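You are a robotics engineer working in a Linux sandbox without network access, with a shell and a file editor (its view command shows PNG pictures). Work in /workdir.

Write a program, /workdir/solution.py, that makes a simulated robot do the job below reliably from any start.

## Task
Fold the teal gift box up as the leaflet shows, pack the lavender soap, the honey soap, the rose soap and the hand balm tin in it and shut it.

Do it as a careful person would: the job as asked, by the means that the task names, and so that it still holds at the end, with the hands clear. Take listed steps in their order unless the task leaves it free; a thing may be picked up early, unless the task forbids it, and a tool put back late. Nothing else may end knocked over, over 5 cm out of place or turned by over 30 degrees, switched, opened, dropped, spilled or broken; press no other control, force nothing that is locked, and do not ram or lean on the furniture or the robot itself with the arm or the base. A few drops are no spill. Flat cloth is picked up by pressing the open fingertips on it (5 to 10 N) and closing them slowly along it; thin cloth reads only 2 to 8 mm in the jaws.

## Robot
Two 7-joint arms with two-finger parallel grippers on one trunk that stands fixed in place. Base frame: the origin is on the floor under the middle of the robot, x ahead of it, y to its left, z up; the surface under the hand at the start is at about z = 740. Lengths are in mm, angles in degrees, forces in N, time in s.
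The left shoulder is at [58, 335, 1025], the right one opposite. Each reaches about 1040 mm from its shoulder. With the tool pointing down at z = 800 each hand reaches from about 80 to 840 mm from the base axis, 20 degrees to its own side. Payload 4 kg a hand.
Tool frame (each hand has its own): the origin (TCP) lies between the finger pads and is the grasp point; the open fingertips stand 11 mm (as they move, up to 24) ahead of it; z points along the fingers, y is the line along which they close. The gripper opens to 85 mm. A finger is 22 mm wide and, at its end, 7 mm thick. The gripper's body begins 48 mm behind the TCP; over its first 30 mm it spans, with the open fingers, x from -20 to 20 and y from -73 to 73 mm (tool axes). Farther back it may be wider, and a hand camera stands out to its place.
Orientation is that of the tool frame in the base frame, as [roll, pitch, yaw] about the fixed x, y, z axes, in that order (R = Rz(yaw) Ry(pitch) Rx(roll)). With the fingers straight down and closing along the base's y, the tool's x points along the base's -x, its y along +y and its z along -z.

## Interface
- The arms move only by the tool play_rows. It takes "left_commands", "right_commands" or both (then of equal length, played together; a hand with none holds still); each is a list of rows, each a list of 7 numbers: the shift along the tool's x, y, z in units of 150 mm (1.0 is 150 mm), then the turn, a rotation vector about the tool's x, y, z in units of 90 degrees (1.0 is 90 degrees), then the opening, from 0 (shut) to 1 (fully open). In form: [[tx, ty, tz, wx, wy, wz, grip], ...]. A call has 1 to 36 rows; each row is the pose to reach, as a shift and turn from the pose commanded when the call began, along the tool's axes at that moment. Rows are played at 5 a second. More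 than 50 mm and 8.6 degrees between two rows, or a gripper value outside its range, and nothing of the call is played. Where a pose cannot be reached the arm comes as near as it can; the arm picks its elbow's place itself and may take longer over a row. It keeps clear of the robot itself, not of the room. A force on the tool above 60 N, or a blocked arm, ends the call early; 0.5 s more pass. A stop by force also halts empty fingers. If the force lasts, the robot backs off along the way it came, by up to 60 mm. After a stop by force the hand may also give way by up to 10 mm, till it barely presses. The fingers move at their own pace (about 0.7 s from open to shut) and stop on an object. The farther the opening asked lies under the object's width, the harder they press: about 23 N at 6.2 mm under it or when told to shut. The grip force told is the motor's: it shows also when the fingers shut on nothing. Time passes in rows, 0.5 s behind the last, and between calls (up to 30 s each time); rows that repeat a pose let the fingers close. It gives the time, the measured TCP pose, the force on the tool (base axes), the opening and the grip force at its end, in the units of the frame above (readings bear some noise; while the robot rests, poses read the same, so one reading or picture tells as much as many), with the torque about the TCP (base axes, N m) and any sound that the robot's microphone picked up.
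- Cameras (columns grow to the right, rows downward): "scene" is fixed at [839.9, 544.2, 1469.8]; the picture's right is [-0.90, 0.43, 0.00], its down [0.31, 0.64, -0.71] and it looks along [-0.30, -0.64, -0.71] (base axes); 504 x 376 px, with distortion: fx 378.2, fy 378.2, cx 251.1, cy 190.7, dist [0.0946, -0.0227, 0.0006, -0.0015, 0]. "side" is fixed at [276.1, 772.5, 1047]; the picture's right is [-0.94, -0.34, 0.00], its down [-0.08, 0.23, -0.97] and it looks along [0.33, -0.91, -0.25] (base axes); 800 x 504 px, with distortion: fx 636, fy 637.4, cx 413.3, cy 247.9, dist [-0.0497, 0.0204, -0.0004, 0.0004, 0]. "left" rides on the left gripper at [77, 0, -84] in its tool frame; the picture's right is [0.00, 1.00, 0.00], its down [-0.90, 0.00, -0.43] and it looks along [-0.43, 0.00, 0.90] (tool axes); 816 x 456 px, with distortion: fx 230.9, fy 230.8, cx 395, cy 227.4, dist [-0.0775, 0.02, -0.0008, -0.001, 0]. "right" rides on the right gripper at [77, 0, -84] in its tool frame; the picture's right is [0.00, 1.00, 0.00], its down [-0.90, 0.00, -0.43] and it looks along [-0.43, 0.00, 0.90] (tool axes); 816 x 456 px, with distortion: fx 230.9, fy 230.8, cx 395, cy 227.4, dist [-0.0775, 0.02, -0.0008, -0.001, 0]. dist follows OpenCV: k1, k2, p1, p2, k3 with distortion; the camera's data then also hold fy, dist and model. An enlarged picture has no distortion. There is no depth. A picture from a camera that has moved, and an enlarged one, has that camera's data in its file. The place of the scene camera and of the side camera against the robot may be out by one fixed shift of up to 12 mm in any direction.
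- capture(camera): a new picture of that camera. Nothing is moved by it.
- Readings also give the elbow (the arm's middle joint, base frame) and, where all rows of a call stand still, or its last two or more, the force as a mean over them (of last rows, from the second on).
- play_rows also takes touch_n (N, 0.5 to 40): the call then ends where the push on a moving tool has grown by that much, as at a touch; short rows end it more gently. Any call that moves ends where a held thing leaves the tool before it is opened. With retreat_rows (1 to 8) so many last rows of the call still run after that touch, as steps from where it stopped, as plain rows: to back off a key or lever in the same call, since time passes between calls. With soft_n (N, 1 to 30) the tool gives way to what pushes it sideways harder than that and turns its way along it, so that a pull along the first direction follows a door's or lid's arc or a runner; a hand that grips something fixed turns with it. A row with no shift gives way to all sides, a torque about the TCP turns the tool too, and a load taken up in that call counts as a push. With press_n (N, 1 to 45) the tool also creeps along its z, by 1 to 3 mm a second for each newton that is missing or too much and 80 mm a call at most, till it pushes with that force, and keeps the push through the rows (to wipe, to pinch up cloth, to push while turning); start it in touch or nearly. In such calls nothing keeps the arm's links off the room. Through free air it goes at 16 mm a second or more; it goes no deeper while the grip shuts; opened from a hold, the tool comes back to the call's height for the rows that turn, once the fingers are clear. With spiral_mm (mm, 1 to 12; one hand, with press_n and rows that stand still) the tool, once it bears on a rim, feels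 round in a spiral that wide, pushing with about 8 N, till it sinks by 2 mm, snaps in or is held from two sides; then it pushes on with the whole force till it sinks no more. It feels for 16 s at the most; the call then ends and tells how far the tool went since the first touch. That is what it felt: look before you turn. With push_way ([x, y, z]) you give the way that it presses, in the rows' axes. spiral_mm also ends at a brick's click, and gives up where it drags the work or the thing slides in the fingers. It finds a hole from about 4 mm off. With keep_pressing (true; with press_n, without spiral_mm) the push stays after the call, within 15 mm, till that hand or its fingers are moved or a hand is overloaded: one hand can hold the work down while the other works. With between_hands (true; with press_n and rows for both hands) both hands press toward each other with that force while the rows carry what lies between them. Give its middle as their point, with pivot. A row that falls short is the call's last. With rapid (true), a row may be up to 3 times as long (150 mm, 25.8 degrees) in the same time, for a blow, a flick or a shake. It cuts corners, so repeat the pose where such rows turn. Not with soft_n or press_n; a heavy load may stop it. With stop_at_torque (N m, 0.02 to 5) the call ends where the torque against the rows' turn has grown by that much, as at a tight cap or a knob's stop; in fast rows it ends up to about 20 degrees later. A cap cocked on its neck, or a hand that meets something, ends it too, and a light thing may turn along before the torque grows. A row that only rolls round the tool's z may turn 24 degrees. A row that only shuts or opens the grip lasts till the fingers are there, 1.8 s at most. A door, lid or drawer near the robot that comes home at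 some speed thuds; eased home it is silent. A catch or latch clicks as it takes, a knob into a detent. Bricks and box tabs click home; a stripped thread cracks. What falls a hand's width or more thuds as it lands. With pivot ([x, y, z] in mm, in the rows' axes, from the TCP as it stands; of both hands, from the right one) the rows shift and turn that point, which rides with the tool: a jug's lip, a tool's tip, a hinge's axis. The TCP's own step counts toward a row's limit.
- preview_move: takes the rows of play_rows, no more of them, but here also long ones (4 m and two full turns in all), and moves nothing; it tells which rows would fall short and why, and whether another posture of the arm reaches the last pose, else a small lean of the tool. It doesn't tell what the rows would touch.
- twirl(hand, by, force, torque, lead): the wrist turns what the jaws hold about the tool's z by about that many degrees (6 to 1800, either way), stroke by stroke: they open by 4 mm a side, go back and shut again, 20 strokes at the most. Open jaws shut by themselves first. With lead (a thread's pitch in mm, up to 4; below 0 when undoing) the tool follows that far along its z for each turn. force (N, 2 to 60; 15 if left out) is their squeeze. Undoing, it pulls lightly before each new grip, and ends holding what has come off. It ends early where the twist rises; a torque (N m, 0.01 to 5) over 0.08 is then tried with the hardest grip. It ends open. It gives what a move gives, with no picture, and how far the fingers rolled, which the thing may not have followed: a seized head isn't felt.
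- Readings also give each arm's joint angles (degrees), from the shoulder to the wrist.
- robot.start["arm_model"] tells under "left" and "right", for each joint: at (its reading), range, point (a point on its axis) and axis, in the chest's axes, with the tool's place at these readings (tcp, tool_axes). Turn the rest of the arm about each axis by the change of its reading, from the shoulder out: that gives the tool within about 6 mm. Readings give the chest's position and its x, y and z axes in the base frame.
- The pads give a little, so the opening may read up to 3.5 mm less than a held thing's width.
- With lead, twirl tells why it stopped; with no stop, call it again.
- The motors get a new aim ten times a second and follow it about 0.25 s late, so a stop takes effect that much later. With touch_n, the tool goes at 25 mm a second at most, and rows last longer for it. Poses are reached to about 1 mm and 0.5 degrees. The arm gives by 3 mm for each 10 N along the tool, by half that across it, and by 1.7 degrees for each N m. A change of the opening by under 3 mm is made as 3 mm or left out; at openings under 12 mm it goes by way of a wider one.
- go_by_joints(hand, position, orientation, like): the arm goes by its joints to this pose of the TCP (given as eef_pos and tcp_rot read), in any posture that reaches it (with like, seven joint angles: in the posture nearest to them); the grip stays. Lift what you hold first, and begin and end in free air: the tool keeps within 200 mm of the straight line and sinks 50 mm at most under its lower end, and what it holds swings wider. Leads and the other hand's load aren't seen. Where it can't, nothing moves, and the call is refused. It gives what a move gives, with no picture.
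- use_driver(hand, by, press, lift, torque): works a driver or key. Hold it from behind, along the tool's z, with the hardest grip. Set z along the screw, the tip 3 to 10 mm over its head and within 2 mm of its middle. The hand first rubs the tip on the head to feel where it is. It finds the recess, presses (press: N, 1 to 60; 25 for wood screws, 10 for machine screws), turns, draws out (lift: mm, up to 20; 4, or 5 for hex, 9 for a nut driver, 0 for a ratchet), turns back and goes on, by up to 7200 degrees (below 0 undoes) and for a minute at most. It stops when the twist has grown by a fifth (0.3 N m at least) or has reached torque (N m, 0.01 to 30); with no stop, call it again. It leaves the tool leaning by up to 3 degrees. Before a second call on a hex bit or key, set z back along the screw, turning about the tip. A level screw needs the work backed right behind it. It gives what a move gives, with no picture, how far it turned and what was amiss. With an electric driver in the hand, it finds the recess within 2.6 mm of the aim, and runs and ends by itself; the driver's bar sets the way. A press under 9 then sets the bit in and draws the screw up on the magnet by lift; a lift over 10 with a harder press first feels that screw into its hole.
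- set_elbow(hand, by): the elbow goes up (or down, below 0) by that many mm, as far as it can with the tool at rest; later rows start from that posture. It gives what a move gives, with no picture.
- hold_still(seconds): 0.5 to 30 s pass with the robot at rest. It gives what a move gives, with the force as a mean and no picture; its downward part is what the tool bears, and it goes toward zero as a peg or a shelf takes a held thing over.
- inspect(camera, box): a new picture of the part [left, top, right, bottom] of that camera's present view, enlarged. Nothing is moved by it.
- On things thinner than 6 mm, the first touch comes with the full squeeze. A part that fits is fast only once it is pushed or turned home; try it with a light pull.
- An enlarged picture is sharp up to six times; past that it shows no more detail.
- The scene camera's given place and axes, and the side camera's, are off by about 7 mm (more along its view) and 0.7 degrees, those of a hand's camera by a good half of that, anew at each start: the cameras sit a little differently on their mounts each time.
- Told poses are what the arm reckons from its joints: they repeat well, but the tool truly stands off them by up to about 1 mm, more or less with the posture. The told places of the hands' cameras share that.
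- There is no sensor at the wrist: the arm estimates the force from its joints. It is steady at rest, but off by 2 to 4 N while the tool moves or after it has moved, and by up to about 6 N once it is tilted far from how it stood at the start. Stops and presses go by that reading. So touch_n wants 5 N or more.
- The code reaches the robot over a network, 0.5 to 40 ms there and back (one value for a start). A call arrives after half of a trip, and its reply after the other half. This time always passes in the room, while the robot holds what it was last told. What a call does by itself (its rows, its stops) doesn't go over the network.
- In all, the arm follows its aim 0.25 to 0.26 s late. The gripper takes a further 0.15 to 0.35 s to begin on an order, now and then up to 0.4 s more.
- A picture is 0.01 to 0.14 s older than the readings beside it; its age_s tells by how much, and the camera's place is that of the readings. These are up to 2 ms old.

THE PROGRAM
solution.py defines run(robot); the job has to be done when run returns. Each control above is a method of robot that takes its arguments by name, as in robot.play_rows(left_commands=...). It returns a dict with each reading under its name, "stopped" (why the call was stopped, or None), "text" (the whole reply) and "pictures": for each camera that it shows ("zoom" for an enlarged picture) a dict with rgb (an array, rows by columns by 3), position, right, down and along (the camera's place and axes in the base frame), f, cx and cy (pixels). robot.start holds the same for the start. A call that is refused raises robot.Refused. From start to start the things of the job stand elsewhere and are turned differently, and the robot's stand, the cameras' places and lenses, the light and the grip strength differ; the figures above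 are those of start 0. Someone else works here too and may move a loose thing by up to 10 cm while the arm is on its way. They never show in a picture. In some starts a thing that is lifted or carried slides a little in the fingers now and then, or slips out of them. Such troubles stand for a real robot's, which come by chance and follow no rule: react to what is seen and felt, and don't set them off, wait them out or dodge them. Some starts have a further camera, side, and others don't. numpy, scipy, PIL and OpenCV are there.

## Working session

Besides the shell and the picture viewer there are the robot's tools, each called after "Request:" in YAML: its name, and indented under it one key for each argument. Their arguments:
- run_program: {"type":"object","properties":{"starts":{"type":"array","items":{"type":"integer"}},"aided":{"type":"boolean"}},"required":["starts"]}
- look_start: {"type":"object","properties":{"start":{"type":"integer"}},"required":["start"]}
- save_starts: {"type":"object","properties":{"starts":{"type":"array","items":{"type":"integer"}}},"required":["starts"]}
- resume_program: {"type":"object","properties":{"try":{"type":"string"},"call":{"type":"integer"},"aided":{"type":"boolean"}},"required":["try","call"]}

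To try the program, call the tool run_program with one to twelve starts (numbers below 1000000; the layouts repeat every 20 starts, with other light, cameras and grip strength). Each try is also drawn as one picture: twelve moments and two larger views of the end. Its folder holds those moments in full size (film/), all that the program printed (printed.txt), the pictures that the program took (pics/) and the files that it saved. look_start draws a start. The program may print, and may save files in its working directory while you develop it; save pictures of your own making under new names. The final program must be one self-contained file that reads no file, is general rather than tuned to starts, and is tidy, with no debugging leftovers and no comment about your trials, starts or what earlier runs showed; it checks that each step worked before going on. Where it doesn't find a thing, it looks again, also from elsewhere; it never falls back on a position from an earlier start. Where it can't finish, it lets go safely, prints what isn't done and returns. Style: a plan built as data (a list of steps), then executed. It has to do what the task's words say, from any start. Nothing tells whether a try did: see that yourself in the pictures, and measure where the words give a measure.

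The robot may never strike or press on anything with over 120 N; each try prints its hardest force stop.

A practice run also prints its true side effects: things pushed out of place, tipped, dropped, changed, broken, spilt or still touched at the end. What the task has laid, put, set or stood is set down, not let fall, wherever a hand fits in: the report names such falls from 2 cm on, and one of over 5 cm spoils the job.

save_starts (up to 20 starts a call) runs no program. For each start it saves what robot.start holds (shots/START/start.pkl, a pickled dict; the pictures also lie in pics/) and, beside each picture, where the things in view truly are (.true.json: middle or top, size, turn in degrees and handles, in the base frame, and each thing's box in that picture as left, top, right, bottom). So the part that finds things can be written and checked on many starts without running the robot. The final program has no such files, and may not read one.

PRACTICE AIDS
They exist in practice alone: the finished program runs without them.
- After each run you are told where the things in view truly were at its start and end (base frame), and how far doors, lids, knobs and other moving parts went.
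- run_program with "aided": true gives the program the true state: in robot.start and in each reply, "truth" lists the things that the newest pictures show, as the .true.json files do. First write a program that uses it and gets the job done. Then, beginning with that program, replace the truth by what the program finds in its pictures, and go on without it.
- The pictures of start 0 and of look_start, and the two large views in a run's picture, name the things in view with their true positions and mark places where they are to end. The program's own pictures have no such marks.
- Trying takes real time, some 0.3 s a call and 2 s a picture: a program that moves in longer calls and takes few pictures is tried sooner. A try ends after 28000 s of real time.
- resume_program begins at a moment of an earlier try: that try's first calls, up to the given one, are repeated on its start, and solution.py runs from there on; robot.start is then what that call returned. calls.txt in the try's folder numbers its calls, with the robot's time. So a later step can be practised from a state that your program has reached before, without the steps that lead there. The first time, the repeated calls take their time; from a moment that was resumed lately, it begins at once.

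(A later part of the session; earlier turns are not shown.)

Request:
run_program:
  starts: [11,16,18,19,1,2,3,4]
  aided: true

```text
start 11: the program ran to its end; ended at 724 s after 378 calls; force stops 0; side effects: none; picture: runs/066_start11/film.png
truly, at the start (base frame, mm): teal gift box middle [475.0, -38.0, 741.0], turned -8.0 degrees; lavender soap middle [614.0, 245.0, 750.0], turned 155.0 degrees; teal gift box inside top [475.0, -36.0, 743.0], turned -8.0 degrees; honey soap middle [389.0, 302.0, 750.0], turned -169.0 degrees; rose soap middle [671.0, -442.0, 750.0], turned -81.0 degrees; hand balm tin middle [582.0, -352.0, 749.0], turned -134.0 degrees; teal gift box lid flap middle [512.0, 217.0, 741.0], turned to 0.0 degrees (shut 90.0, open 0.0); teal gift box inner wall middle [454.0, -181.0, 741.0], turned to -0.0 degrees (shut 90.0, open 0.0); teal gift box lid middle [500.0, 137.0, 741.0], turned to -0.0 degrees (shut 90.0, open 0.0); teal gift box wall top middle [458.0, -155.0, 741.0], turned to -0.0 degrees (shut 90.0, open 0.0); teal gift box front wall middle [462.0, -127.0, 741.0], turned to -0.0 degrees (shut 90.0, open 0.0); teal gift box left lid wing middle [387.0, 156.0, 741.0], turned to 0.0 degrees (shut 90.0, open 0.0); teal gift box right lid wing middle [614.0, 123.0, 741.0], turned to 0.0 degrees (shut 90.0, open 0.0); teal gift box right front ear middle [586.0, -147.0, 741.0], turned to -0.0 degrees (shut 90.0, open 0.0); teal gift box back wall middle [488.0, 52.0, 741.0], turned to -0.0 degrees (shut 90.0, open 0.0); teal gift box left front ear middle [338.0, -111.0, 741.0], turned to -0.0 degrees (shut 90.0, open 0.0)
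truly, at the end (base frame, mm): teal gift box middle [427.0, -36.0, 741.0], turned -2.0 degrees; lavender soap middle [385.0, -7.0, 753.0], turned 178.0 degrees; teal gift box inside top [427.0, -34.0, 743.0], turned -2.0 degrees; honey soap middle [473.0, -9.0, 753.0], turned 178.0 degrees; rose soap middle [383.0, -58.0, 753.0], turned -2.0 degrees; hand balm tin middle [471.0, -62.0, 752.0], turned -151.0 degrees; teal gift box lid middle [428.0, -29.0, 789.0], turned to 93.3 degrees (shut 90.0, open 0.0); teal gift box back wall middle [429.0, 32.0, 766.0], turned to 87.4 degrees (shut 90.0, open 0.0); teal gift box wall top middle [425.0, -99.0, 789.0], turned to 92.0 degrees (shut 90.0, open 0.0); teal gift box right back ear middle [504.0, 25.0, 766.0], turned to 89.4 degrees (shut 90.0, open 0.0); teal gift box left back ear middle [354.0, 30.0, 766.0], turned to 89.4 degrees (shut 90.0, open 0.0); teal gift box front wall middle [425.0, -103.0, 766.0], turned to 89.4 degrees (shut 90.0, open 0.0); teal gift box lid flap middle [426.0, -91.0, 768.0], turned to 86.3 degrees (shut 90.0, open 0.0); teal gift box inner wall middle [426.0, -96.0, 766.0], turned to 87.1 degrees (shut 90.0, open 0.0); teal gift box right lid wing middle [525.0, -34.0, 771.0], turned to 88.4 degrees (shut 90.0, open 0.0); teal gift box left lid wing middle [330.0, -29.0, 771.0], turned to 88.6 degrees (shut 90.0, open 0.0)
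truly, parts that move: teal gift box lid flap turns from 90 (shut) to 0 (open) degrees: 0 at the start, 0 to 106.4 on the way, 86.3 at the end; teal gift box inner wall turns from 90 (shut) to 0 (open) degrees: -0 at the start, -0 to 109.6 on the way, 87.1 at the end; teal gift box lid turns from 90 (shut) to 0 (open) degrees: -0 at the start, -0.5 to 93.3 on the way, 93.3 at the end; teal gift box wall top turns from 90 (shut) to 0 (open) degrees: -0 at the start, -0 to 98.4 on the way, 92 at the end; teal gift box front wall turns from 90 (shut) to 0 (open) degrees: -0 at the start, -0 to 92.5 on the way, 89.4 at the end; teal gift box left lid wing turns from 90 (shut) to 0 (open) degrees: 0 at the start, 0 to 153.5 on the way, 88.6 at the end; teal gift box right lid wing turns from 90 (shut) to 0 (open) degrees: 0 at the start, 0 to 152.9 on the way, 88.4 at the end; teal gift box right front ear turns from 90 (shut) to 0 (open) degrees: -0 at the start, -32.9 to 139.7 on the way, 89.6 at the end
Done: the box is folded, packed and shut.

start 16: the program ran to its end; ended at 758 s after 400 calls; force stops 0; side effects: none; picture: runs/066_start16/film.png
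truly, at the start (base frame, mm): teal gift box middle [549.0, -119.0, 741.0], turned -38.0 degrees; lavender soap middle [465.0, 185.0, 750.0], turned 31.0 degrees; teal gift box inside top [550.0, -117.0, 743.0], turned -38.0 degrees; honey soap middle [757.0, 285.0, 750.0], turned 80.0 degrees; rose soap middle [634.0, -410.0, 750.0], turned 106.0 degrees; hand balm tin middle [774.0, -456.0, 749.0], turned 140.0 degrees; teal gift box left lid wing middle [568.0, 93.0, 741.0], turned to 0.0 degrees (shut 90.0, open 0.0); teal gift box left back ear middle [505.0, 29.0, 741.0], turned to 0.0 degrees (shut 90.0, open 0.0); teal gift box right front ear middle [593.0, -268.0, 741.0], turned to -0.0 degrees (shut 90.0, open 0.0); teal gift box inner wall middle [461.0, -234.0, 741.0], turned to -0.0 degrees (shut 90.0, open 0.0); teal gift box lid middle [657.0, 21.0, 741.0], turned to -0.0 degrees (shut 90.0, open 0.0); teal gift box lid flap middle [706.0, 85.0, 741.0], turned to 0.0 degrees (shut 90.0, open 0.0); teal gift box wall top middle [477.0, -212.0, 741.0], turned to -0.0 degrees (shut 90.0, open 0.0); teal gift box left side middle [450.0, -42.0, 741.0], turned to 0.0 degrees (shut 90.0, open 0.0); teal gift box back wall middle [605.0, -47.0, 741.0], turned to -0.0 degrees (shut 90.0, open 0.0); teal gift box front wall middle [494.0, -191.0, 741.0], turned to -0.0 degrees (shut 90.0, open 0.0)
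truly, at the end (base frame, mm): teal gift box middle [520.0, -33.0, 741.0], turned -2.0 degrees; lavender soap middle [477.0, -2.0, 753.0], turned -3.0 degrees; teal gift box inside top [520.0, -31.0, 743.0], turned -2.0 degrees; honey soap middle [566.0, -4.0, 753.0], turned -2.0 degrees; rose soap middle [475.0, -56.0, 753.0], turned 178.0 degrees; hand balm tin middle [564.0, -58.0, 752.0], turned 124.0 degrees; teal gift box lid middle [520.0, -26.0, 789.0], turned to 92.6 degrees (shut 90.0, open 0.0); teal gift box back wall middle [522.0, 35.0, 766.0], turned to 87.4 degrees (shut 90.0, open 0.0); teal gift box wall top middle [518.0, -97.0, 790.0], turned to 89.3 degrees (shut 90.0, open 0.0); teal gift box right back ear middle [596.0, 28.0, 766.0], turned to 89.4 degrees (shut 90.0, open 0.0); teal gift box left back ear middle [447.0, 33.0, 766.0], turned to 89.4 degrees (shut 90.0, open 0.0); teal gift box front wall middle [518.0, -100.0, 766.0], turned to 89.4 degrees (shut 90.0, open 0.0); teal gift box lid flap middle [518.0, -88.0, 770.0], turned to 86.9 degrees (shut 90.0, open 0.0); teal gift box inner wall middle [518.0, -93.0, 766.0], turned to 89.9 degrees (shut 90.0, open 0.0); teal gift box right lid wing middle [617.0, -32.0, 772.0], turned to 89.6 degrees (shut 90.0, open 0.0); teal gift box left lid wing middle [423.0, -26.0, 772.0], turned to 89.8 degrees (shut 90.0, open 0.0)
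truly, parts that move: teal gift box left lid wing turns from 90 (shut) to 0 (open) degrees: 0 at the start, 0 to 155.2 on the way, 89.8 at the end; teal gift box left back ear turns from 90 (shut) to 0 (open) degrees: 0 at the start, -37.7 to 145 on the way, 89.4 at the end; teal gift box right front ear turns from 90 (shut) to 0 (open) degrees: -0 at the start, -26.2 to 139.1 on the way, 89.6 at the end; teal gift box inner wall turns from 90 (shut) to 0 (open) degrees: -0 at the start, -0 to 109 on the way, 89.9 at the end; teal gift box lid turns from 90 (shut) to 0 (open) degrees: -0 at the start, -0.4 to 92.6 on the way, 92.6 at the end; teal gift box lid flap turns from 90 (shut) to 0 (open) degrees: 0 at the start, 0 to 105.5 on the way, 86.9 at the end; teal gift box wall top turns from 90 (shut) to 0 (open) degrees: -0 at the start, -0.1 to 98.1 on the way, 89.3 at the end; teal gift box left side turns from 90 (shut) to 0 (open) degrees: 0 at the start, 0 to 149.1 on the way, 89.2 at the end
Done: the box is folded, packed and shut.

start 18: the program ran to its end; ended at 767 s after 418 calls; force stops 0; side effects: none; picture: runs/066_start18/film.png
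truly, at the start (base frame, mm): teal gift box middle [526.0, -11.0, 741.0], turned -41.0 degrees; lavender soap middle [556.0, 408.0, 750.0], turned 63.0 degrees; teal gift box inside top [527.0, -10.0, 743.0], turned -41.0 degrees; honey soap middle [383.0, 352.0, 750.0], turned -72.0 degrees; rose soap middle [456.0, -384.0, 750.0], turned -79.0 degrees; hand balm tin middle [494.0, -291.0, 749.0], turned -136.0 degrees; teal gift box left lid wing middle [556.0, 200.0, 741.0], turned to 0.0 degrees (shut 90.0, open 0.0); teal gift box right front ear middle [561.0, -163.0, 741.0], turned to -0.0 degrees (shut 90.0, open 0.0); teal gift box left back ear middle [490.0, 139.0, 741.0], turned to 0.0 degrees (shut 90.0, open 0.0); teal gift box inner wall middle [432.0, -121.0, 741.0], turned to -0.0 degrees (shut 90.0, open 0.0); teal gift box wall top middle [449.0, -101.0, 741.0], turned to -0.0 degrees (shut 90.0, open 0.0); teal gift box front wall middle [467.0, -80.0, 741.0], turned to -0.0 degrees (shut 90.0, open 0.0); teal gift box left side middle [431.0, 71.0, 741.0], turned to 0.0 degrees (shut 90.0, open 0.0); teal gift box lid middle [641.0, 123.0, 741.0], turned to -0.0 degrees (shut 90.0, open 0.0); teal gift box back wall middle [585.0, 58.0, 741.0], turned to -0.0 degrees (shut 90.0, open 0.0); teal gift box right side middle [622.0, -93.0, 741.0], turned to 0.0 degrees (shut 90.0, open 0.0)
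truly, at the end (base frame, mm): teal gift box middle [516.0, -33.0, 741.0], turned -3.0 degrees; lavender soap middle [473.0, -5.0, 753.0], turned -2.0 degrees; teal gift box inside top [516.0, -31.0, 743.0], turned -3.0 degrees; honey soap middle [562.0, -5.0, 753.0], turned 176.0 degrees; rose soap middle [471.0, -54.0, 753.0], turned -3.0 degrees; hand balm tin middle [558.0, -59.0, 752.0], turned -138.0 degrees; teal gift box lid middle [516.0, -26.0, 788.0], turned to 93.7 degrees (shut 90.0, open 0.0); teal gift box back wall middle [519.0, 35.0, 766.0], turned to 87.4 degrees (shut 90.0, open 0.0); teal gift box wall top middle [513.0, -96.0, 790.0], turned to 89.4 degrees (shut 90.0, open 0.0); teal gift box right back ear middle [593.0, 27.0, 765.0], turned to 89.4 degrees (shut 90.0, open 0.0); teal gift box left back ear middle [444.0, 34.0, 766.0], turned to 89.4 degrees (shut 90.0, open 0.0); teal gift box front wall middle [513.0, -99.0, 766.0], turned to 89.4 degrees (shut 90.0, open 0.0); teal gift box inner wall middle [513.0, -92.0, 766.0], turned to 89.8 degrees (shut 90.0, open 0.0); teal gift box right lid wing middle [613.0, -33.0, 770.0], turned to 89.1 degrees (shut 90.0, open 0.0); teal gift box lid flap middle [513.0, -88.0, 767.0], turned to 86.0 degrees (shut 90.0, open 0.0); teal gift box left lid wing middle [419.0, -23.0, 770.0], turned to 89.6 degrees (shut 90.0, open 0.0)
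truly, parts that move: teal gift box left lid wing turns from 90 (shut) to 0 (open) degrees: 0 at the start, 0 to 154.6 on the way, 89.6 at the end; teal gift box right front ear turns from 90 (shut) to 0 (open) degrees: -0 at the start, -23 to 136.6 on the way, 89.6 at the end; teal gift box left back ear turns from 90 (shut) to 0 (open) degrees: 0 at the start, -39 to 146 on the way, 89.4 at the end; teal gift box inner wall turns from 90 (shut) to 0 (open) degrees: -0 at the start, -0.7 to 109.4 on the way, 89.8 at the end; teal gift box wall top turns from 90 (shut) to 0 (open) degrees: -0 at the start, -0 to 98.3 on the way, 89.4 at the end; teal gift box front wall turns from 90 (shut) to 0 (open) degrees: -0 at the start, -0 to 92.6 on the way, 89.4 at the end; teal gift box left side turns from 90 (shut) to 0 (open) degrees: 0 at the start, 0 to 149.4 on the way, 89.2 at the end; teal gift box lid turns from 90 (shut) to 0 (open) degrees: -0 at the start, -0.5 to 93.7 on the way, 93.7 at the end
Could not make room for the box: the honey soap is not in the fingers.
   ^ step 1 call #17
Could not pack the honey soap: a move was cut short: stopped in row 10 (left hand): the held thing left the tool; the commanded pose is now the measured one.
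   ^ step 24 call #322
Done: the box is folded, packed and shut.

start 19: the program ran to its end; ended at 783 s after 416 calls; force stops 0; side effects: none; picture: runs/066_start19/film.png
truly, at the start (base frame, mm): teal gift box middle [503.0, 40.0, 741.0], turned -100.0 degrees; lavender soap middle [729.0, 345.0, 750.0], turned -58.0 degrees; teal gift box inside top [504.0, 40.0, 743.0], turned -100.0 degrees; honey soap middle [642.0, 313.0, 750.0], turned 173.0 degrees; rose soap middle [557.0, -161.0, 750.0], turned -67.0 degrees; hand balm tin middle [607.0, -330.0, 749.0], turned -123.0 degrees; teal gift box left side middle [525.0, 164.0, 741.0], turned to 0.0 degrees (shut 90.0, open 0.0); teal gift box left front ear middle [434.0, 180.0, 741.0], turned to -0.0 degrees (shut 90.0, open 0.0); teal gift box left back ear middle [614.0, 148.0, 741.0], turned to 0.0 degrees (shut 90.0, open 0.0); teal gift box right side middle [480.0, -83.0, 741.0], turned to 0.0 degrees (shut 90.0, open 0.0); teal gift box right front ear middle [390.0, -67.0, 741.0], turned to -0.0 degrees (shut 90.0, open 0.0); teal gift box right back ear middle [569.0, -99.0, 741.0], turned to 0.0 degrees (shut 90.0, open 0.0); teal gift box front wall middle [413.0, 56.0, 741.0], turned to -0.0 degrees (shut 90.0, open 0.0); teal gift box left lid wing middle [699.0, 122.0, 741.0], turned to 0.0 degrees (shut 90.0, open 0.0); teal gift box wall top middle [386.0, 61.0, 741.0], turned to -0.0 degrees (shut 90.0, open 0.0); teal gift box inner wall middle [360.0, 66.0, 741.0], turned to -0.0 degrees (shut 90.0, open 0.0)
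truly, at the end (base frame, mm): teal gift box middle [518.0, 36.0, 741.0], turned -178.0 degrees; lavender soap middle [473.0, 56.0, 753.0], turned -178.0 degrees; teal gift box inside top [518.0, 34.0, 743.0], turned -178.0 degrees; honey soap middle [560.0, 62.0, 753.0], turned -178.0 degrees; rose soap middle [476.0, 5.0, 753.0], turned 3.0 degrees; hand balm tin middle [564.0, 10.0, 752.0], turned -121.0 degrees; teal gift box lid middle [518.0, 28.0, 790.0], turned to 91.8 degrees (shut 90.0, open 0.0); teal gift box back wall middle [521.0, -32.0, 766.0], turned to 87.3 degrees (shut 90.0, open 0.0); teal gift box wall top middle [515.0, 99.0, 790.0], turned to 88.7 degrees (shut 90.0, open 0.0); teal gift box left back ear middle [596.0, -25.0, 766.0], turned to 89.4 degrees (shut 90.0, open 0.0); teal gift box right back ear middle [446.0, -31.0, 766.0], turned to 89.4 degrees (shut 90.0, open 0.0); teal gift box front wall middle [515.0, 102.0, 766.0], turned to 89.4 degrees (shut 90.0, open 0.0); teal gift box lid flap middle [516.0, 91.0, 772.0], turned to 87.6 degrees (shut 90.0, open 0.0); teal gift box inner wall middle [516.0, 95.0, 766.0], turned to 90.5 degrees (shut 90.0, open 0.0); teal gift box left lid wing middle [616.0, 36.0, 773.0], turned to 88.4 degrees (shut 90.0, open 0.0); teal gift box right lid wing middle [421.0, 27.0, 773.0], turned to 88.3 degrees (shut 90.0, open 0.0)
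truly, parts that move: teal gift box left side turns from 90 (shut) to 0 (open) degrees: 0 at the start, 0 to 144.7 on the way, 89.2 at the end; teal gift box left front ear turns from 90 (shut) to 0 (open) degrees: -0 at the start, -23.7 to 138.2 on the way, 89.6 at the end; teal gift box left back ear turns from 90 (shut) to 0 (open) degrees: 0 at the start, -23.7 to 146.1 on the way, 89.4 at the end; teal gift box right side turns from 90 (shut) to 0 (open) degrees: 0 at the start, 0 to 149.2 on the way, 89.2 at the end; teal gift box right front ear turns from 90 (shut) to 0 (open) degrees: -0 at the start, -40.3 to 140.7 on the way, 89.6 at the end; teal gift box right back ear turns from 90 (shut) to 0 (open) degrees: 0 at the start, -40.3 to 142.7 on the way, 89.4 at the end; teal gift box front wall turns from 90 (shut) to 0 (open) degrees: -0 at the start, -0 to 92.4 on the way, 89.4 at the end; teal gift box left lid wing turns from 90 (shut) to 0 (open) degrees: 0 at the start, 0 to 152.3 on the way, 88.4 at the end
Done: the box is folded, packed and shut.

start 1: the program ran to its end; ended at 744 s after 400 calls; force stops 0; side effects: none; picture: runs/066_start1/film.png
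truly, at the start (base frame, mm): teal gift box middle [619.0, -96.0, 741.0], turned 6.0 degrees; lavender soap middle [465.0, 315.0, 750.0], turned -11.0 degrees; teal gift box inside top [619.0, -94.0, 743.0], turned 6.0 degrees; honey soap middle [742.0, 319.0, 750.0], turned -150.0 degrees; rose soap middle [586.0, -377.0, 750.0], turned -81.0 degrees; hand balm tin middle [787.0, -363.0, 749.0], turned 134.0 degrees; teal gift box inner wall middle [633.0, -240.0, 741.0], turned to -0.0 degrees (shut 90.0, open 0.0); teal gift box wall top middle [631.0, -213.0, 741.0], turned to -0.0 degrees (shut 90.0, open 0.0); teal gift box left front ear middle [503.0, -200.0, 741.0], turned to -0.0 degrees (shut 90.0, open 0.0); teal gift box front wall middle [628.0, -186.0, 741.0], turned to -0.0 degrees (shut 90.0, open 0.0); teal gift box lid flap middle [594.0, 160.0, 741.0], turned to 0.0 degrees (shut 90.0, open 0.0); teal gift box left lid wing middle [487.0, 71.0, 741.0], turned to 0.0 degrees (shut 90.0, open 0.0); teal gift box lid middle [602.0, 80.0, 741.0], turned to -0.0 degrees (shut 90.0, open 0.0); teal gift box left side middle [494.0, -108.0, 741.0], turned to 0.0 degrees (shut 90.0, open 0.0); teal gift box right front ear middle [753.0, -175.0, 741.0], turned to -0.0 degrees (shut 90.0, open 0.0); teal gift box left back ear middle [486.0, -18.0, 741.0], turned to 0.0 degrees (shut 90.0, open 0.0)
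truly, at the end (base frame, mm): teal gift box middle [521.0, -36.0, 741.0], turned 1.0 degrees; lavender soap middle [477.0, -7.0, 753.0], turned 1.0 degrees; teal gift box inside top [521.0, -34.0, 743.0], turned 1.0 degrees; honey soap middle [565.0, -6.0, 753.0], turned -179.0 degrees; rose soap middle [478.0, -60.0, 753.0], turned 2.0 degrees; hand balm tin middle [565.0, -60.0, 752.0], turned -80.0 degrees; teal gift box lid middle [521.0, -29.0, 789.0], turned to 93.2 degrees (shut 90.0, open 0.0); teal gift box back wall middle [520.0, 32.0, 766.0], turned to 87.4 degrees (shut 90.0, open 0.0); teal gift box wall top middle [523.0, -99.0, 790.0], turned to 89.3 degrees (shut 90.0, open 0.0); teal gift box left back ear middle [445.0, 26.0, 766.0], turned to 89.4 degrees (shut 90.0, open 0.0); teal gift box right back ear middle [594.0, 29.0, 765.0], turned to 89.4 degrees (shut 90.0, open 0.0); teal gift box front wall middle [523.0, -103.0, 766.0], turned to 89.4 degrees (shut 90.0, open 0.0); teal gift box lid flap middle [523.0, -91.0, 768.0], turned to 86.4 degrees (shut 90.0, open 0.0); teal gift box inner wall middle [523.0, -95.0, 766.0], turned to 89.9 degrees (shut 90.0, open 0.0); teal gift box right lid wing middle [618.0, -29.0, 771.0], turned to 90.0 degrees (shut 90.0, open 0.0); teal gift box left lid wing middle [424.0, -34.0, 771.0], turned to 89.3 degrees (shut 90.0, open 0.0)
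truly, parts that move: teal gift box inner wall turns from 90 (shut) to 0 (open) degrees: -0 at the start, -0 to 109.6 on the way, 89.9 at the end; teal gift box wall top turns from 90 (shut) to 0 (open) degrees: -0 at the start, -0 to 97.8 on the way, 89.3 at the end; teal gift box left front ear turns from 90 (shut) to 0 (open) degrees: -0 at the start, -40.6 to 139.5 on the way, 89.6 at the end; teal gift box front wall turns from 90 (shut) to 0 (open) degrees: -0 at the start, -0 to 92.5 on the way, 89.4 at the end; teal gift box lid flap turns from 90 (shut) to 0 (open) degrees: 0 at the start, 0 to 106.2 on the way, 86.4 at the end; teal gift box left lid wing turns from 90 (shut) to 0 (open) degrees: 0 at the start, 0 to 154 on the way, 89.3 at the end; teal gift box lid turns from 90 (shut) to 0 (open) degrees: -0 at the start, -0.5 to 93.2 on the way, 93.2 at the end; teal gift box left side turns from 90 (shut) to 0 (open) degrees: 0 at the start, 0 to 149.8 on the way, 89.2 at the end
Could not pack the hand balm tin: a move was cut short: stopped in row 6 (right hand): the held thing left the tool; the commanded pose is now the measured one.
   ^ step 26 call #346
Done: the box is folded, packed and shut.

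start 2: the program ran to its end; ended at 773 s after 412 calls; force stops 0; side effects: none; picture: runs/066_start2/film.png
truly, at the start (base frame, mm): teal gift box middle [500.0, -7.0, 741.0], turned -51.0 degrees; lavender soap middle [454.0, 336.0, 750.0], turned 87.0 degrees; teal gift box inside top [501.0, -6.0, 743.0], turned -51.0 degrees; honey soap middle [561.0, 257.0, 750.0], turned -161.0 degrees; rose soap middle [458.0, -249.0, 750.0], turned 154.0 degrees; hand balm tin middle [660.0, -359.0, 749.0], turned 13.0 degrees; teal gift box right front ear middle [507.0, -163.0, 741.0], turned to -0.0 degrees (shut 90.0, open 0.0); teal gift box left lid wing middle [566.0, 195.0, 741.0], turned to 0.0 degrees (shut 90.0, open 0.0); teal gift box left back ear middle [491.0, 147.0, 741.0], turned to 0.0 degrees (shut 90.0, open 0.0); teal gift box right side middle [579.0, -104.0, 741.0], turned to 0.0 degrees (shut 90.0, open 0.0); teal gift box left side middle [421.0, 91.0, 741.0], turned to 0.0 degrees (shut 90.0, open 0.0); teal gift box lid middle [637.0, 104.0, 741.0], turned to -0.0 degrees (shut 90.0, open 0.0); teal gift box back wall middle [570.0, 50.0, 741.0], turned to -0.0 degrees (shut 90.0, open 0.0); teal gift box wall top middle [408.0, -81.0, 741.0], turned to -0.0 degrees (shut 90.0, open 0.0); teal gift box inner wall middle [387.0, -98.0, 741.0], turned to -0.0 degrees (shut 90.0, open 0.0); teal gift box front wall middle [429.0, -64.0, 741.0], turned to -0.0 degrees (shut 90.0, open 0.0)
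truly, at the end (base frame, mm): teal gift box middle [516.0, -30.0, 741.0], turned -1.0 degrees; lavender soap middle [474.0, 0.0, 753.0], turned -1.0 degrees; teal gift box inside top [517.0, -29.0, 743.0], turned -1.0 degrees; honey soap middle [561.0, -3.0, 753.0], turned 179.0 degrees; rose soap middle [472.0, -52.0, 753.0], turned 179.0 degrees; hand balm tin middle [561.0, -56.0, 752.0], turned 11.0 degrees; teal gift box lid middle [517.0, -23.0, 789.0], turned to 93.1 degrees (shut 90.0, open 0.0); teal gift box back wall middle [518.0, 37.0, 766.0], turned to 87.4 degrees (shut 90.0, open 0.0); teal gift box wall top middle [515.0, -94.0, 790.0], turned to 90.3 degrees (shut 90.0, open 0.0); teal gift box right back ear middle [593.0, 32.0, 766.0], turned to 89.4 degrees (shut 90.0, open 0.0); teal gift box left back ear middle [443.0, 35.0, 766.0], turned to 89.4 degrees (shut 90.0, open 0.0); teal gift box front wall middle [515.0, -97.0, 766.0], turned to 89.4 degrees (shut 90.0, open 0.0); teal gift box lid flap middle [515.0, -85.0, 769.0], turned to 86.5 degrees (shut 90.0, open 0.0); teal gift box inner wall middle [515.0, -90.0, 766.0], turned to 88.9 degrees (shut 90.0, open 0.0); teal gift box right lid wing middle [614.0, -28.0, 771.0], turned to 89.5 degrees (shut 90.0, open 0.0); teal gift box left lid wing middle [419.0, -24.0, 771.0], turned to 89.5 degrees (shut 90.0, open 0.0)
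truly, parts that move: teal gift box right front ear turns from 90 (shut) to 0 (open) degrees: -0 at the start, -21.2 to 137.7 on the way, 89.6 at the end; teal gift box left lid wing turns from 90 (shut) to 0 (open) degrees: 0 at the start, -0.1 to 154.4 on the way, 89.5 at the end; teal gift box left back ear turns from 90 (shut) to 0 (open) degrees: 0 at the start, -28.3 to 144.2 on the way, 89.4 at the end; teal gift box right side turns from 90 (shut) to 0 (open) degrees: 0 at the start, 0 to 143.8 on the way, 89.3 at the end; teal gift box left side turns from 90 (shut) to 0 (open) degrees: 0 at the start, 0 to 147.5 on the way, 89.3 at the end; teal gift box lid turns from 90 (shut) to 0 (open) degrees: -0 at the start, -0.4 to 93.1 on the way, 93.1 at the end; teal gift box back wall turns from 90 (shut) to 0 (open) degrees: -0 at the start, -0.1 to 90.5 on the way, 87.4 at the end; teal gift box wall top turns from 90 (shut) to 0 (open) degrees: -0 at the start, -0 to 98.3 on the way, 90.3 at the end
Done: the box is folded, packed and shut.

start 3: the program ran to its end; ended at 785 s after 408 calls; force stops 0; side effects: none; picture: runs/066_start3/film.png
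truly, at the start (base frame, mm): teal gift box middle [383.0, 221.0, 741.0], turned -158.0 degrees; lavender soap middle [601.0, 455.0, 750.0], turned 30.0 degrees; teal gift box inside top [383.0, 219.0, 743.0], turned -158.0 degrees; honey soap middle [317.0, 418.0, 750.0], turned 149.0 degrees; rose soap middle [695.0, -134.0, 750.0], turned 6.0 degrees; hand balm tin middle [486.0, -169.0, 749.0], turned 22.0 degrees; teal gift box left front ear middle [464.0, 354.0, 741.0], turned to -0.0 degrees (shut 90.0, open 0.0); teal gift box left side middle [499.0, 269.0, 741.0], turned to 0.0 degrees (shut 90.0, open 0.0); teal gift box wall top middle [338.0, 330.0, 741.0], turned to 0.0 degrees (shut 90.0, open 0.0); teal gift box inner wall middle [328.0, 355.0, 741.0], turned to 0.0 degrees (shut 90.0, open 0.0); teal gift box front wall middle [348.0, 305.0, 741.0], turned to -0.0 degrees (shut 90.0, open 0.0); teal gift box right lid wing middle [344.0, 12.0, 741.0], turned to 0.0 degrees (shut 90.0, open 0.0); teal gift box left back ear middle [533.0, 185.0, 741.0], turned to 0.0 degrees (shut 90.0, open 0.0); teal gift box lid middle [449.0, 58.0, 741.0], turned to 0.0 degrees (shut 90.0, open 0.0); teal gift box lid flap middle [480.0, -17.0, 741.0], turned to 0.0 degrees (shut 90.0, open 0.0); teal gift box right back ear middle [301.0, 90.0, 741.0], turned to 0.0 degrees (shut 90.0, open 0.0)
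truly, at the end (base frame, mm): teal gift box middle [451.0, 37.0, 741.0], turned -179.0 degrees; lavender soap middle [407.0, 61.0, 753.0], turned 1.0 degrees; teal gift box inside top [451.0, 36.0, 743.0], turned -179.0 degrees; honey soap middle [496.0, 61.0, 753.0], turned -180.0 degrees; rose soap middle [408.0, 5.0, 753.0], turned -179.0 degrees; hand balm tin middle [497.0, 9.0, 752.0], turned 25.0 degrees; teal gift box lid middle [451.0, 30.0, 788.0], turned to 94.1 degrees (shut 90.0, open 0.0); teal gift box back wall middle [452.0, -30.0, 766.0], turned to 87.5 degrees (shut 90.0, open 0.0); teal gift box left back ear middle [526.0, -25.0, 766.0], turned to 89.4 degrees (shut 90.0, open 0.0); teal gift box wall top middle [450.0, 101.0, 790.0], turned to 89.3 degrees (shut 90.0, open 0.0); teal gift box right back ear middle [377.0, -27.0, 766.0], turned to 89.4 degrees (shut 90.0, open 0.0); teal gift box front wall middle [450.0, 104.0, 766.0], turned to 89.4 degrees (shut 90.0, open 0.0); teal gift box left lid wing middle [549.0, 34.0, 770.0], turned to 88.6 degrees (shut 90.0, open 0.0); teal gift box inner wall middle [450.0, 97.0, 766.0], turned to 89.8 degrees (shut 90.0, open 0.0); teal gift box right lid wing middle [354.0, 32.0, 770.0], turned to 88.6 degrees (shut 90.0, open 0.0); teal gift box lid flap middle [450.0, 93.0, 766.0], turned to 85.6 degrees (shut 90.0, open 0.0)
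truly, parts that move: teal gift box left front ear turns from 90 (shut) to 0 (open) degrees: -0 at the start, -24.2 to 138.4 on the way, 89.6 at the end; teal gift box left side turns from 90 (shut) to 0 (open) degrees: 0 at the start, 0 to 144.9 on the way, 89.2 at the end; teal gift box wall top turns from 90 (shut) to 0 (open) degrees: 0 at the start, 0 to 98.2 on the way, 89.3 at the end; teal gift box inner wall turns from 90 (shut) to 0 (open) degrees: 0 at the start, 0 to 109.9 on the way, 89.8 at the end; teal gift box front wall turns from 90 (shut) to 0 (open) degrees: -0 at the start, -0 to 92.2 on the way, 89.4 at the end; teal gift box right lid wing turns from 90 (shut) to 0 (open) degrees: 0 at the start, 0 to 153.2 on the way, 88.6 at the end; teal gift box left back ear turns from 90 (shut) to 0 (open) degrees: 0 at the start, -24.2 to 146.1 on the way, 89.4 at the end; teal gift box lid turns from 90 (shut) to 0 (open) degrees: 0 at the start, -0.5 to 94.1 on the way, 94.1 at the end
Could not pack the lavender soap: a move was cut short: stopped in row 7 (left hand): the held thing left the tool; the commanded pose is now the measured one.
   ^ step 23 call #289
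Done: the box is folded, packed and shut.

start 4: the program ran to its end; ended at 840 s after 469 calls; force stops 0; side effects: none; picture: runs/066_start4/film.png
truly, at the start (base frame, mm): teal gift box middle [538.0, 34.0, 741.0], turned -23.0 degrees; lavender soap middle [438.0, 329.0, 750.0], turned -137.0 degrees; teal gift box inside top [539.0, 36.0, 743.0], turned -23.0 degrees; honey soap middle [677.0, 379.0, 750.0], turned -11.0 degrees; rose soap middle [469.0, -200.0, 750.0], turned 95.0 degrees; hand balm tin middle [611.0, -381.0, 749.0], turned -115.0 degrees; teal gift box left lid wing middle [502.0, 244.0, 741.0], turned to 0.0 degrees (shut 90.0, open 0.0); teal gift box lid flap middle [638.0, 271.0, 741.0], turned to 0.0 degrees (shut 90.0, open 0.0); teal gift box inner wall middle [482.0, -100.0, 741.0], turned to -0.0 degrees (shut 90.0, open 0.0); teal gift box lid middle [607.0, 196.0, 741.0], turned to -0.0 degrees (shut 90.0, open 0.0); teal gift box wall top middle [493.0, -75.0, 741.0], turned to -0.0 degrees (shut 90.0, open 0.0); teal gift box front wall middle [503.0, -50.0, 741.0], turned to -0.0 degrees (shut 90.0, open 0.0); teal gift box right front ear middle [618.0, -100.0, 741.0], turned to -0.0 degrees (shut 90.0, open 0.0); teal gift box left back ear middle [458.0, 166.0, 741.0], turned to 0.0 degrees (shut 90.0, open 0.0); teal gift box back wall middle [574.0, 118.0, 741.0], turned to -0.0 degrees (shut 90.0, open 0.0); teal gift box right lid wing middle [714.0, 154.0, 741.0], turned to 0.0 degrees (shut 90.0, open 0.0)
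truly, at the end (base frame, mm): teal gift box middle [484.0, -30.0, 741.0], turned -1.0 degrees; lavender soap middle [440.0, -2.0, 753.0], turned 179.0 degrees; teal gift box inside top [484.0, -28.0, 743.0], turned -1.0 degrees; honey soap middle [528.0, -1.0, 753.0], turned -1.0 degrees; rose soap middle [439.0, -53.0, 753.0], turned 179.0 degrees; hand balm tin middle [527.0, -55.0, 752.0], turned -116.0 degrees; teal gift box lid middle [484.0, -22.0, 791.0], turned to 91.6 degrees (shut 90.0, open 0.0); teal gift box back wall middle [485.0, 38.0, 766.0], turned to 87.3 degrees (shut 90.0, open 0.0); teal gift box wall top middle [482.0, -93.0, 790.0], turned to 89.8 degrees (shut 90.0, open 0.0); teal gift box left back ear middle [410.0, 35.0, 766.0], turned to 89.4 degrees (shut 90.0, open 0.0); teal gift box right back ear middle [560.0, 32.0, 766.0], turned to 89.4 degrees (shut 90.0, open 0.0); teal gift box lid flap middle [483.0, -85.0, 772.0], turned to 87.8 degrees (shut 90.0, open 0.0); teal gift box front wall middle [482.0, -96.0, 766.0], turned to 89.4 degrees (shut 90.0, open 0.0); teal gift box inner wall middle [482.0, -89.0, 766.0], turned to 89.4 degrees (shut 90.0, open 0.0); teal gift box left lid wing middle [387.0, -24.0, 773.0], turned to 89.7 degrees (shut 90.0, open 0.0); teal gift box right lid wing middle [581.0, -27.0, 773.0], turned to 89.8 degrees (shut 90.0, open 0.0)
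truly, parts that move: teal gift box left lid wing turns from 90 (shut) to 0 (open) degrees: 0 at the start, 0 to 154.4 on the way, 89.7 at the end; teal gift box lid flap turns from 90 (shut) to 0 (open) degrees: 0 at the start, 0 to 107.5 on the way, 87.8 at the end; teal gift box inner wall turns from 90 (shut) to 0 (open) degrees: -0 at the start, -0.5 to 109.4 on the way, 89.4 at the end; teal gift box lid turns from 90 (shut) to 0 (open) degrees: -0 at the start, -0.5 to 91.6 on the way, 91.6 at the end; teal gift box wall top turns from 90 (shut) to 0 (open) degrees: -0 at the start, -0 to 98 on the way, 89.8 at the end; teal gift box front wall turns from 90 (shut) to 0 (open) degrees: -0 at the start, -0 to 92.3 on the way, 89.4 at the end; teal gift box right front ear turns from 90 (shut) to 0 (open) degrees: -0 at the start, -24.8 to 138.6 on the way, 89.6 at the end; teal gift box left back ear turns from 90 (shut) to 0 (open) degrees: 0 at the start, -43.7 to 145.9 on the way, 89.4 at the end
Could not make room for the box: a move was cut short: stopped in row 6 (left hand): the held thing left the tool; the commanded pose is now the measured one.
   ^ step 1 call #17
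Could not make room for the box: a move was cut short: stopped in row 1 (left hand): the held thing left the tool; the commanded pose is now the measured one.
   ^ step 1 call #30
Could not pack the rose soap: the rose soap is not in the fingers.
   ^ step 25 call #398
Done: the box is folded, packed and shut.
```

```bash
cd /workdir && ls && wc -l src/* && cat dev/mk.sh && grep -h joints runs/066_*/log.txt | head -80
```

```text
dev
m0.png
m1.png
ortho0.png
pics
runs
shots
solution.py
src
src_062
start0
v.png
v2.png
   66 src/a_base.py
   91 src/b_box.py
  222 src/c_see.py
   73 src/d_items.py
  158 src/e_arms.py
  128 src/f_bench.py
  231 src/g_items.py
  328 src/h_fold.py
   66 src/i_plan.py
 1363 total
#!/bin/bash
# mk.sh final | mk.sh 'python settings' [state file]
cd /workdir
python - "$@" <<'P'
import glob,sys
s='\n\n'.join(open(f).read().strip('\n')+'\n' for f in sorted(glob.glob('src/[a-z]_*.py')))
if sys.argv[1:]!=['final']:
    s+=open('dev/wrap.py').read()
    for a in sys.argv[1:]: s+=(open(a).read() if a.endswith(('.txt','.py')) else a)+'\n'+'_RS.append(RESUME)\n'*a.endswith('.txt')
open('solution.py','w').write(s); compile(s,'solution.py','exec')
P
   joints left [-32, -6, -38, 110, -2, 60, 175] #1
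   joints left [-39, -5, -45, 110, -2, 60, 175] #38
   joints left [-39, -5, -45, 110, -2, 60, 175] #42
   joints left [-28, -5, -34, 110, -2, 60, 174] #1
   joints right [-23, -5, -30, 110, -1, 60, 173] #1
   joints left [-27, -6, -34, 110, -2, 59, 174] #1
   joints right [-21, -5, -28, 110, 0, 59, 172] #2
   joints left [-38, -5, -44, 110, -2, 60, 174] #39
   joints right [-33, -6, -39, 110, -2, 59, 174] #39
   joints left [-38, -5, -44, 109, -1, 60, 174] #43
   joints left [-29, -5, -36, 110, -1, 60, 174] #1
   joints right [-22, -5, -29, 110, -1, 60, 173] #1
   joints right [-40, -6, -45, 110, -3, 59, 176] #54
   joints right [-8, -5, -17, 110, 1, 60, 171] #1
   joints right [-35, -4, -41, 110, -2, 60, 175] #57
   joints right [-36, -4, -42, 110, -1, 60, 174] #61
   joints left [-29, -5, -36, 110, -2, 60, 174] #1
   joints right [-30, -6, -36, 110, -2, 59, 174] #1
   joints right [23, -6, 11, 111, 5, 60, 166] #1
   joints left [-20, -5, -28, 110, 0, 59, 172] #2
   joints right [-32, -5, -38, 110, -1, 60, 173] #52
   joints right [-32, -5, -38, 110, -1, 59, 173] #56
   joints right [-34, -6, -39, 110, -2, 60, 175] #1
   joints left [-39, -6, -44, 110, -3, 60, 175] #364
```

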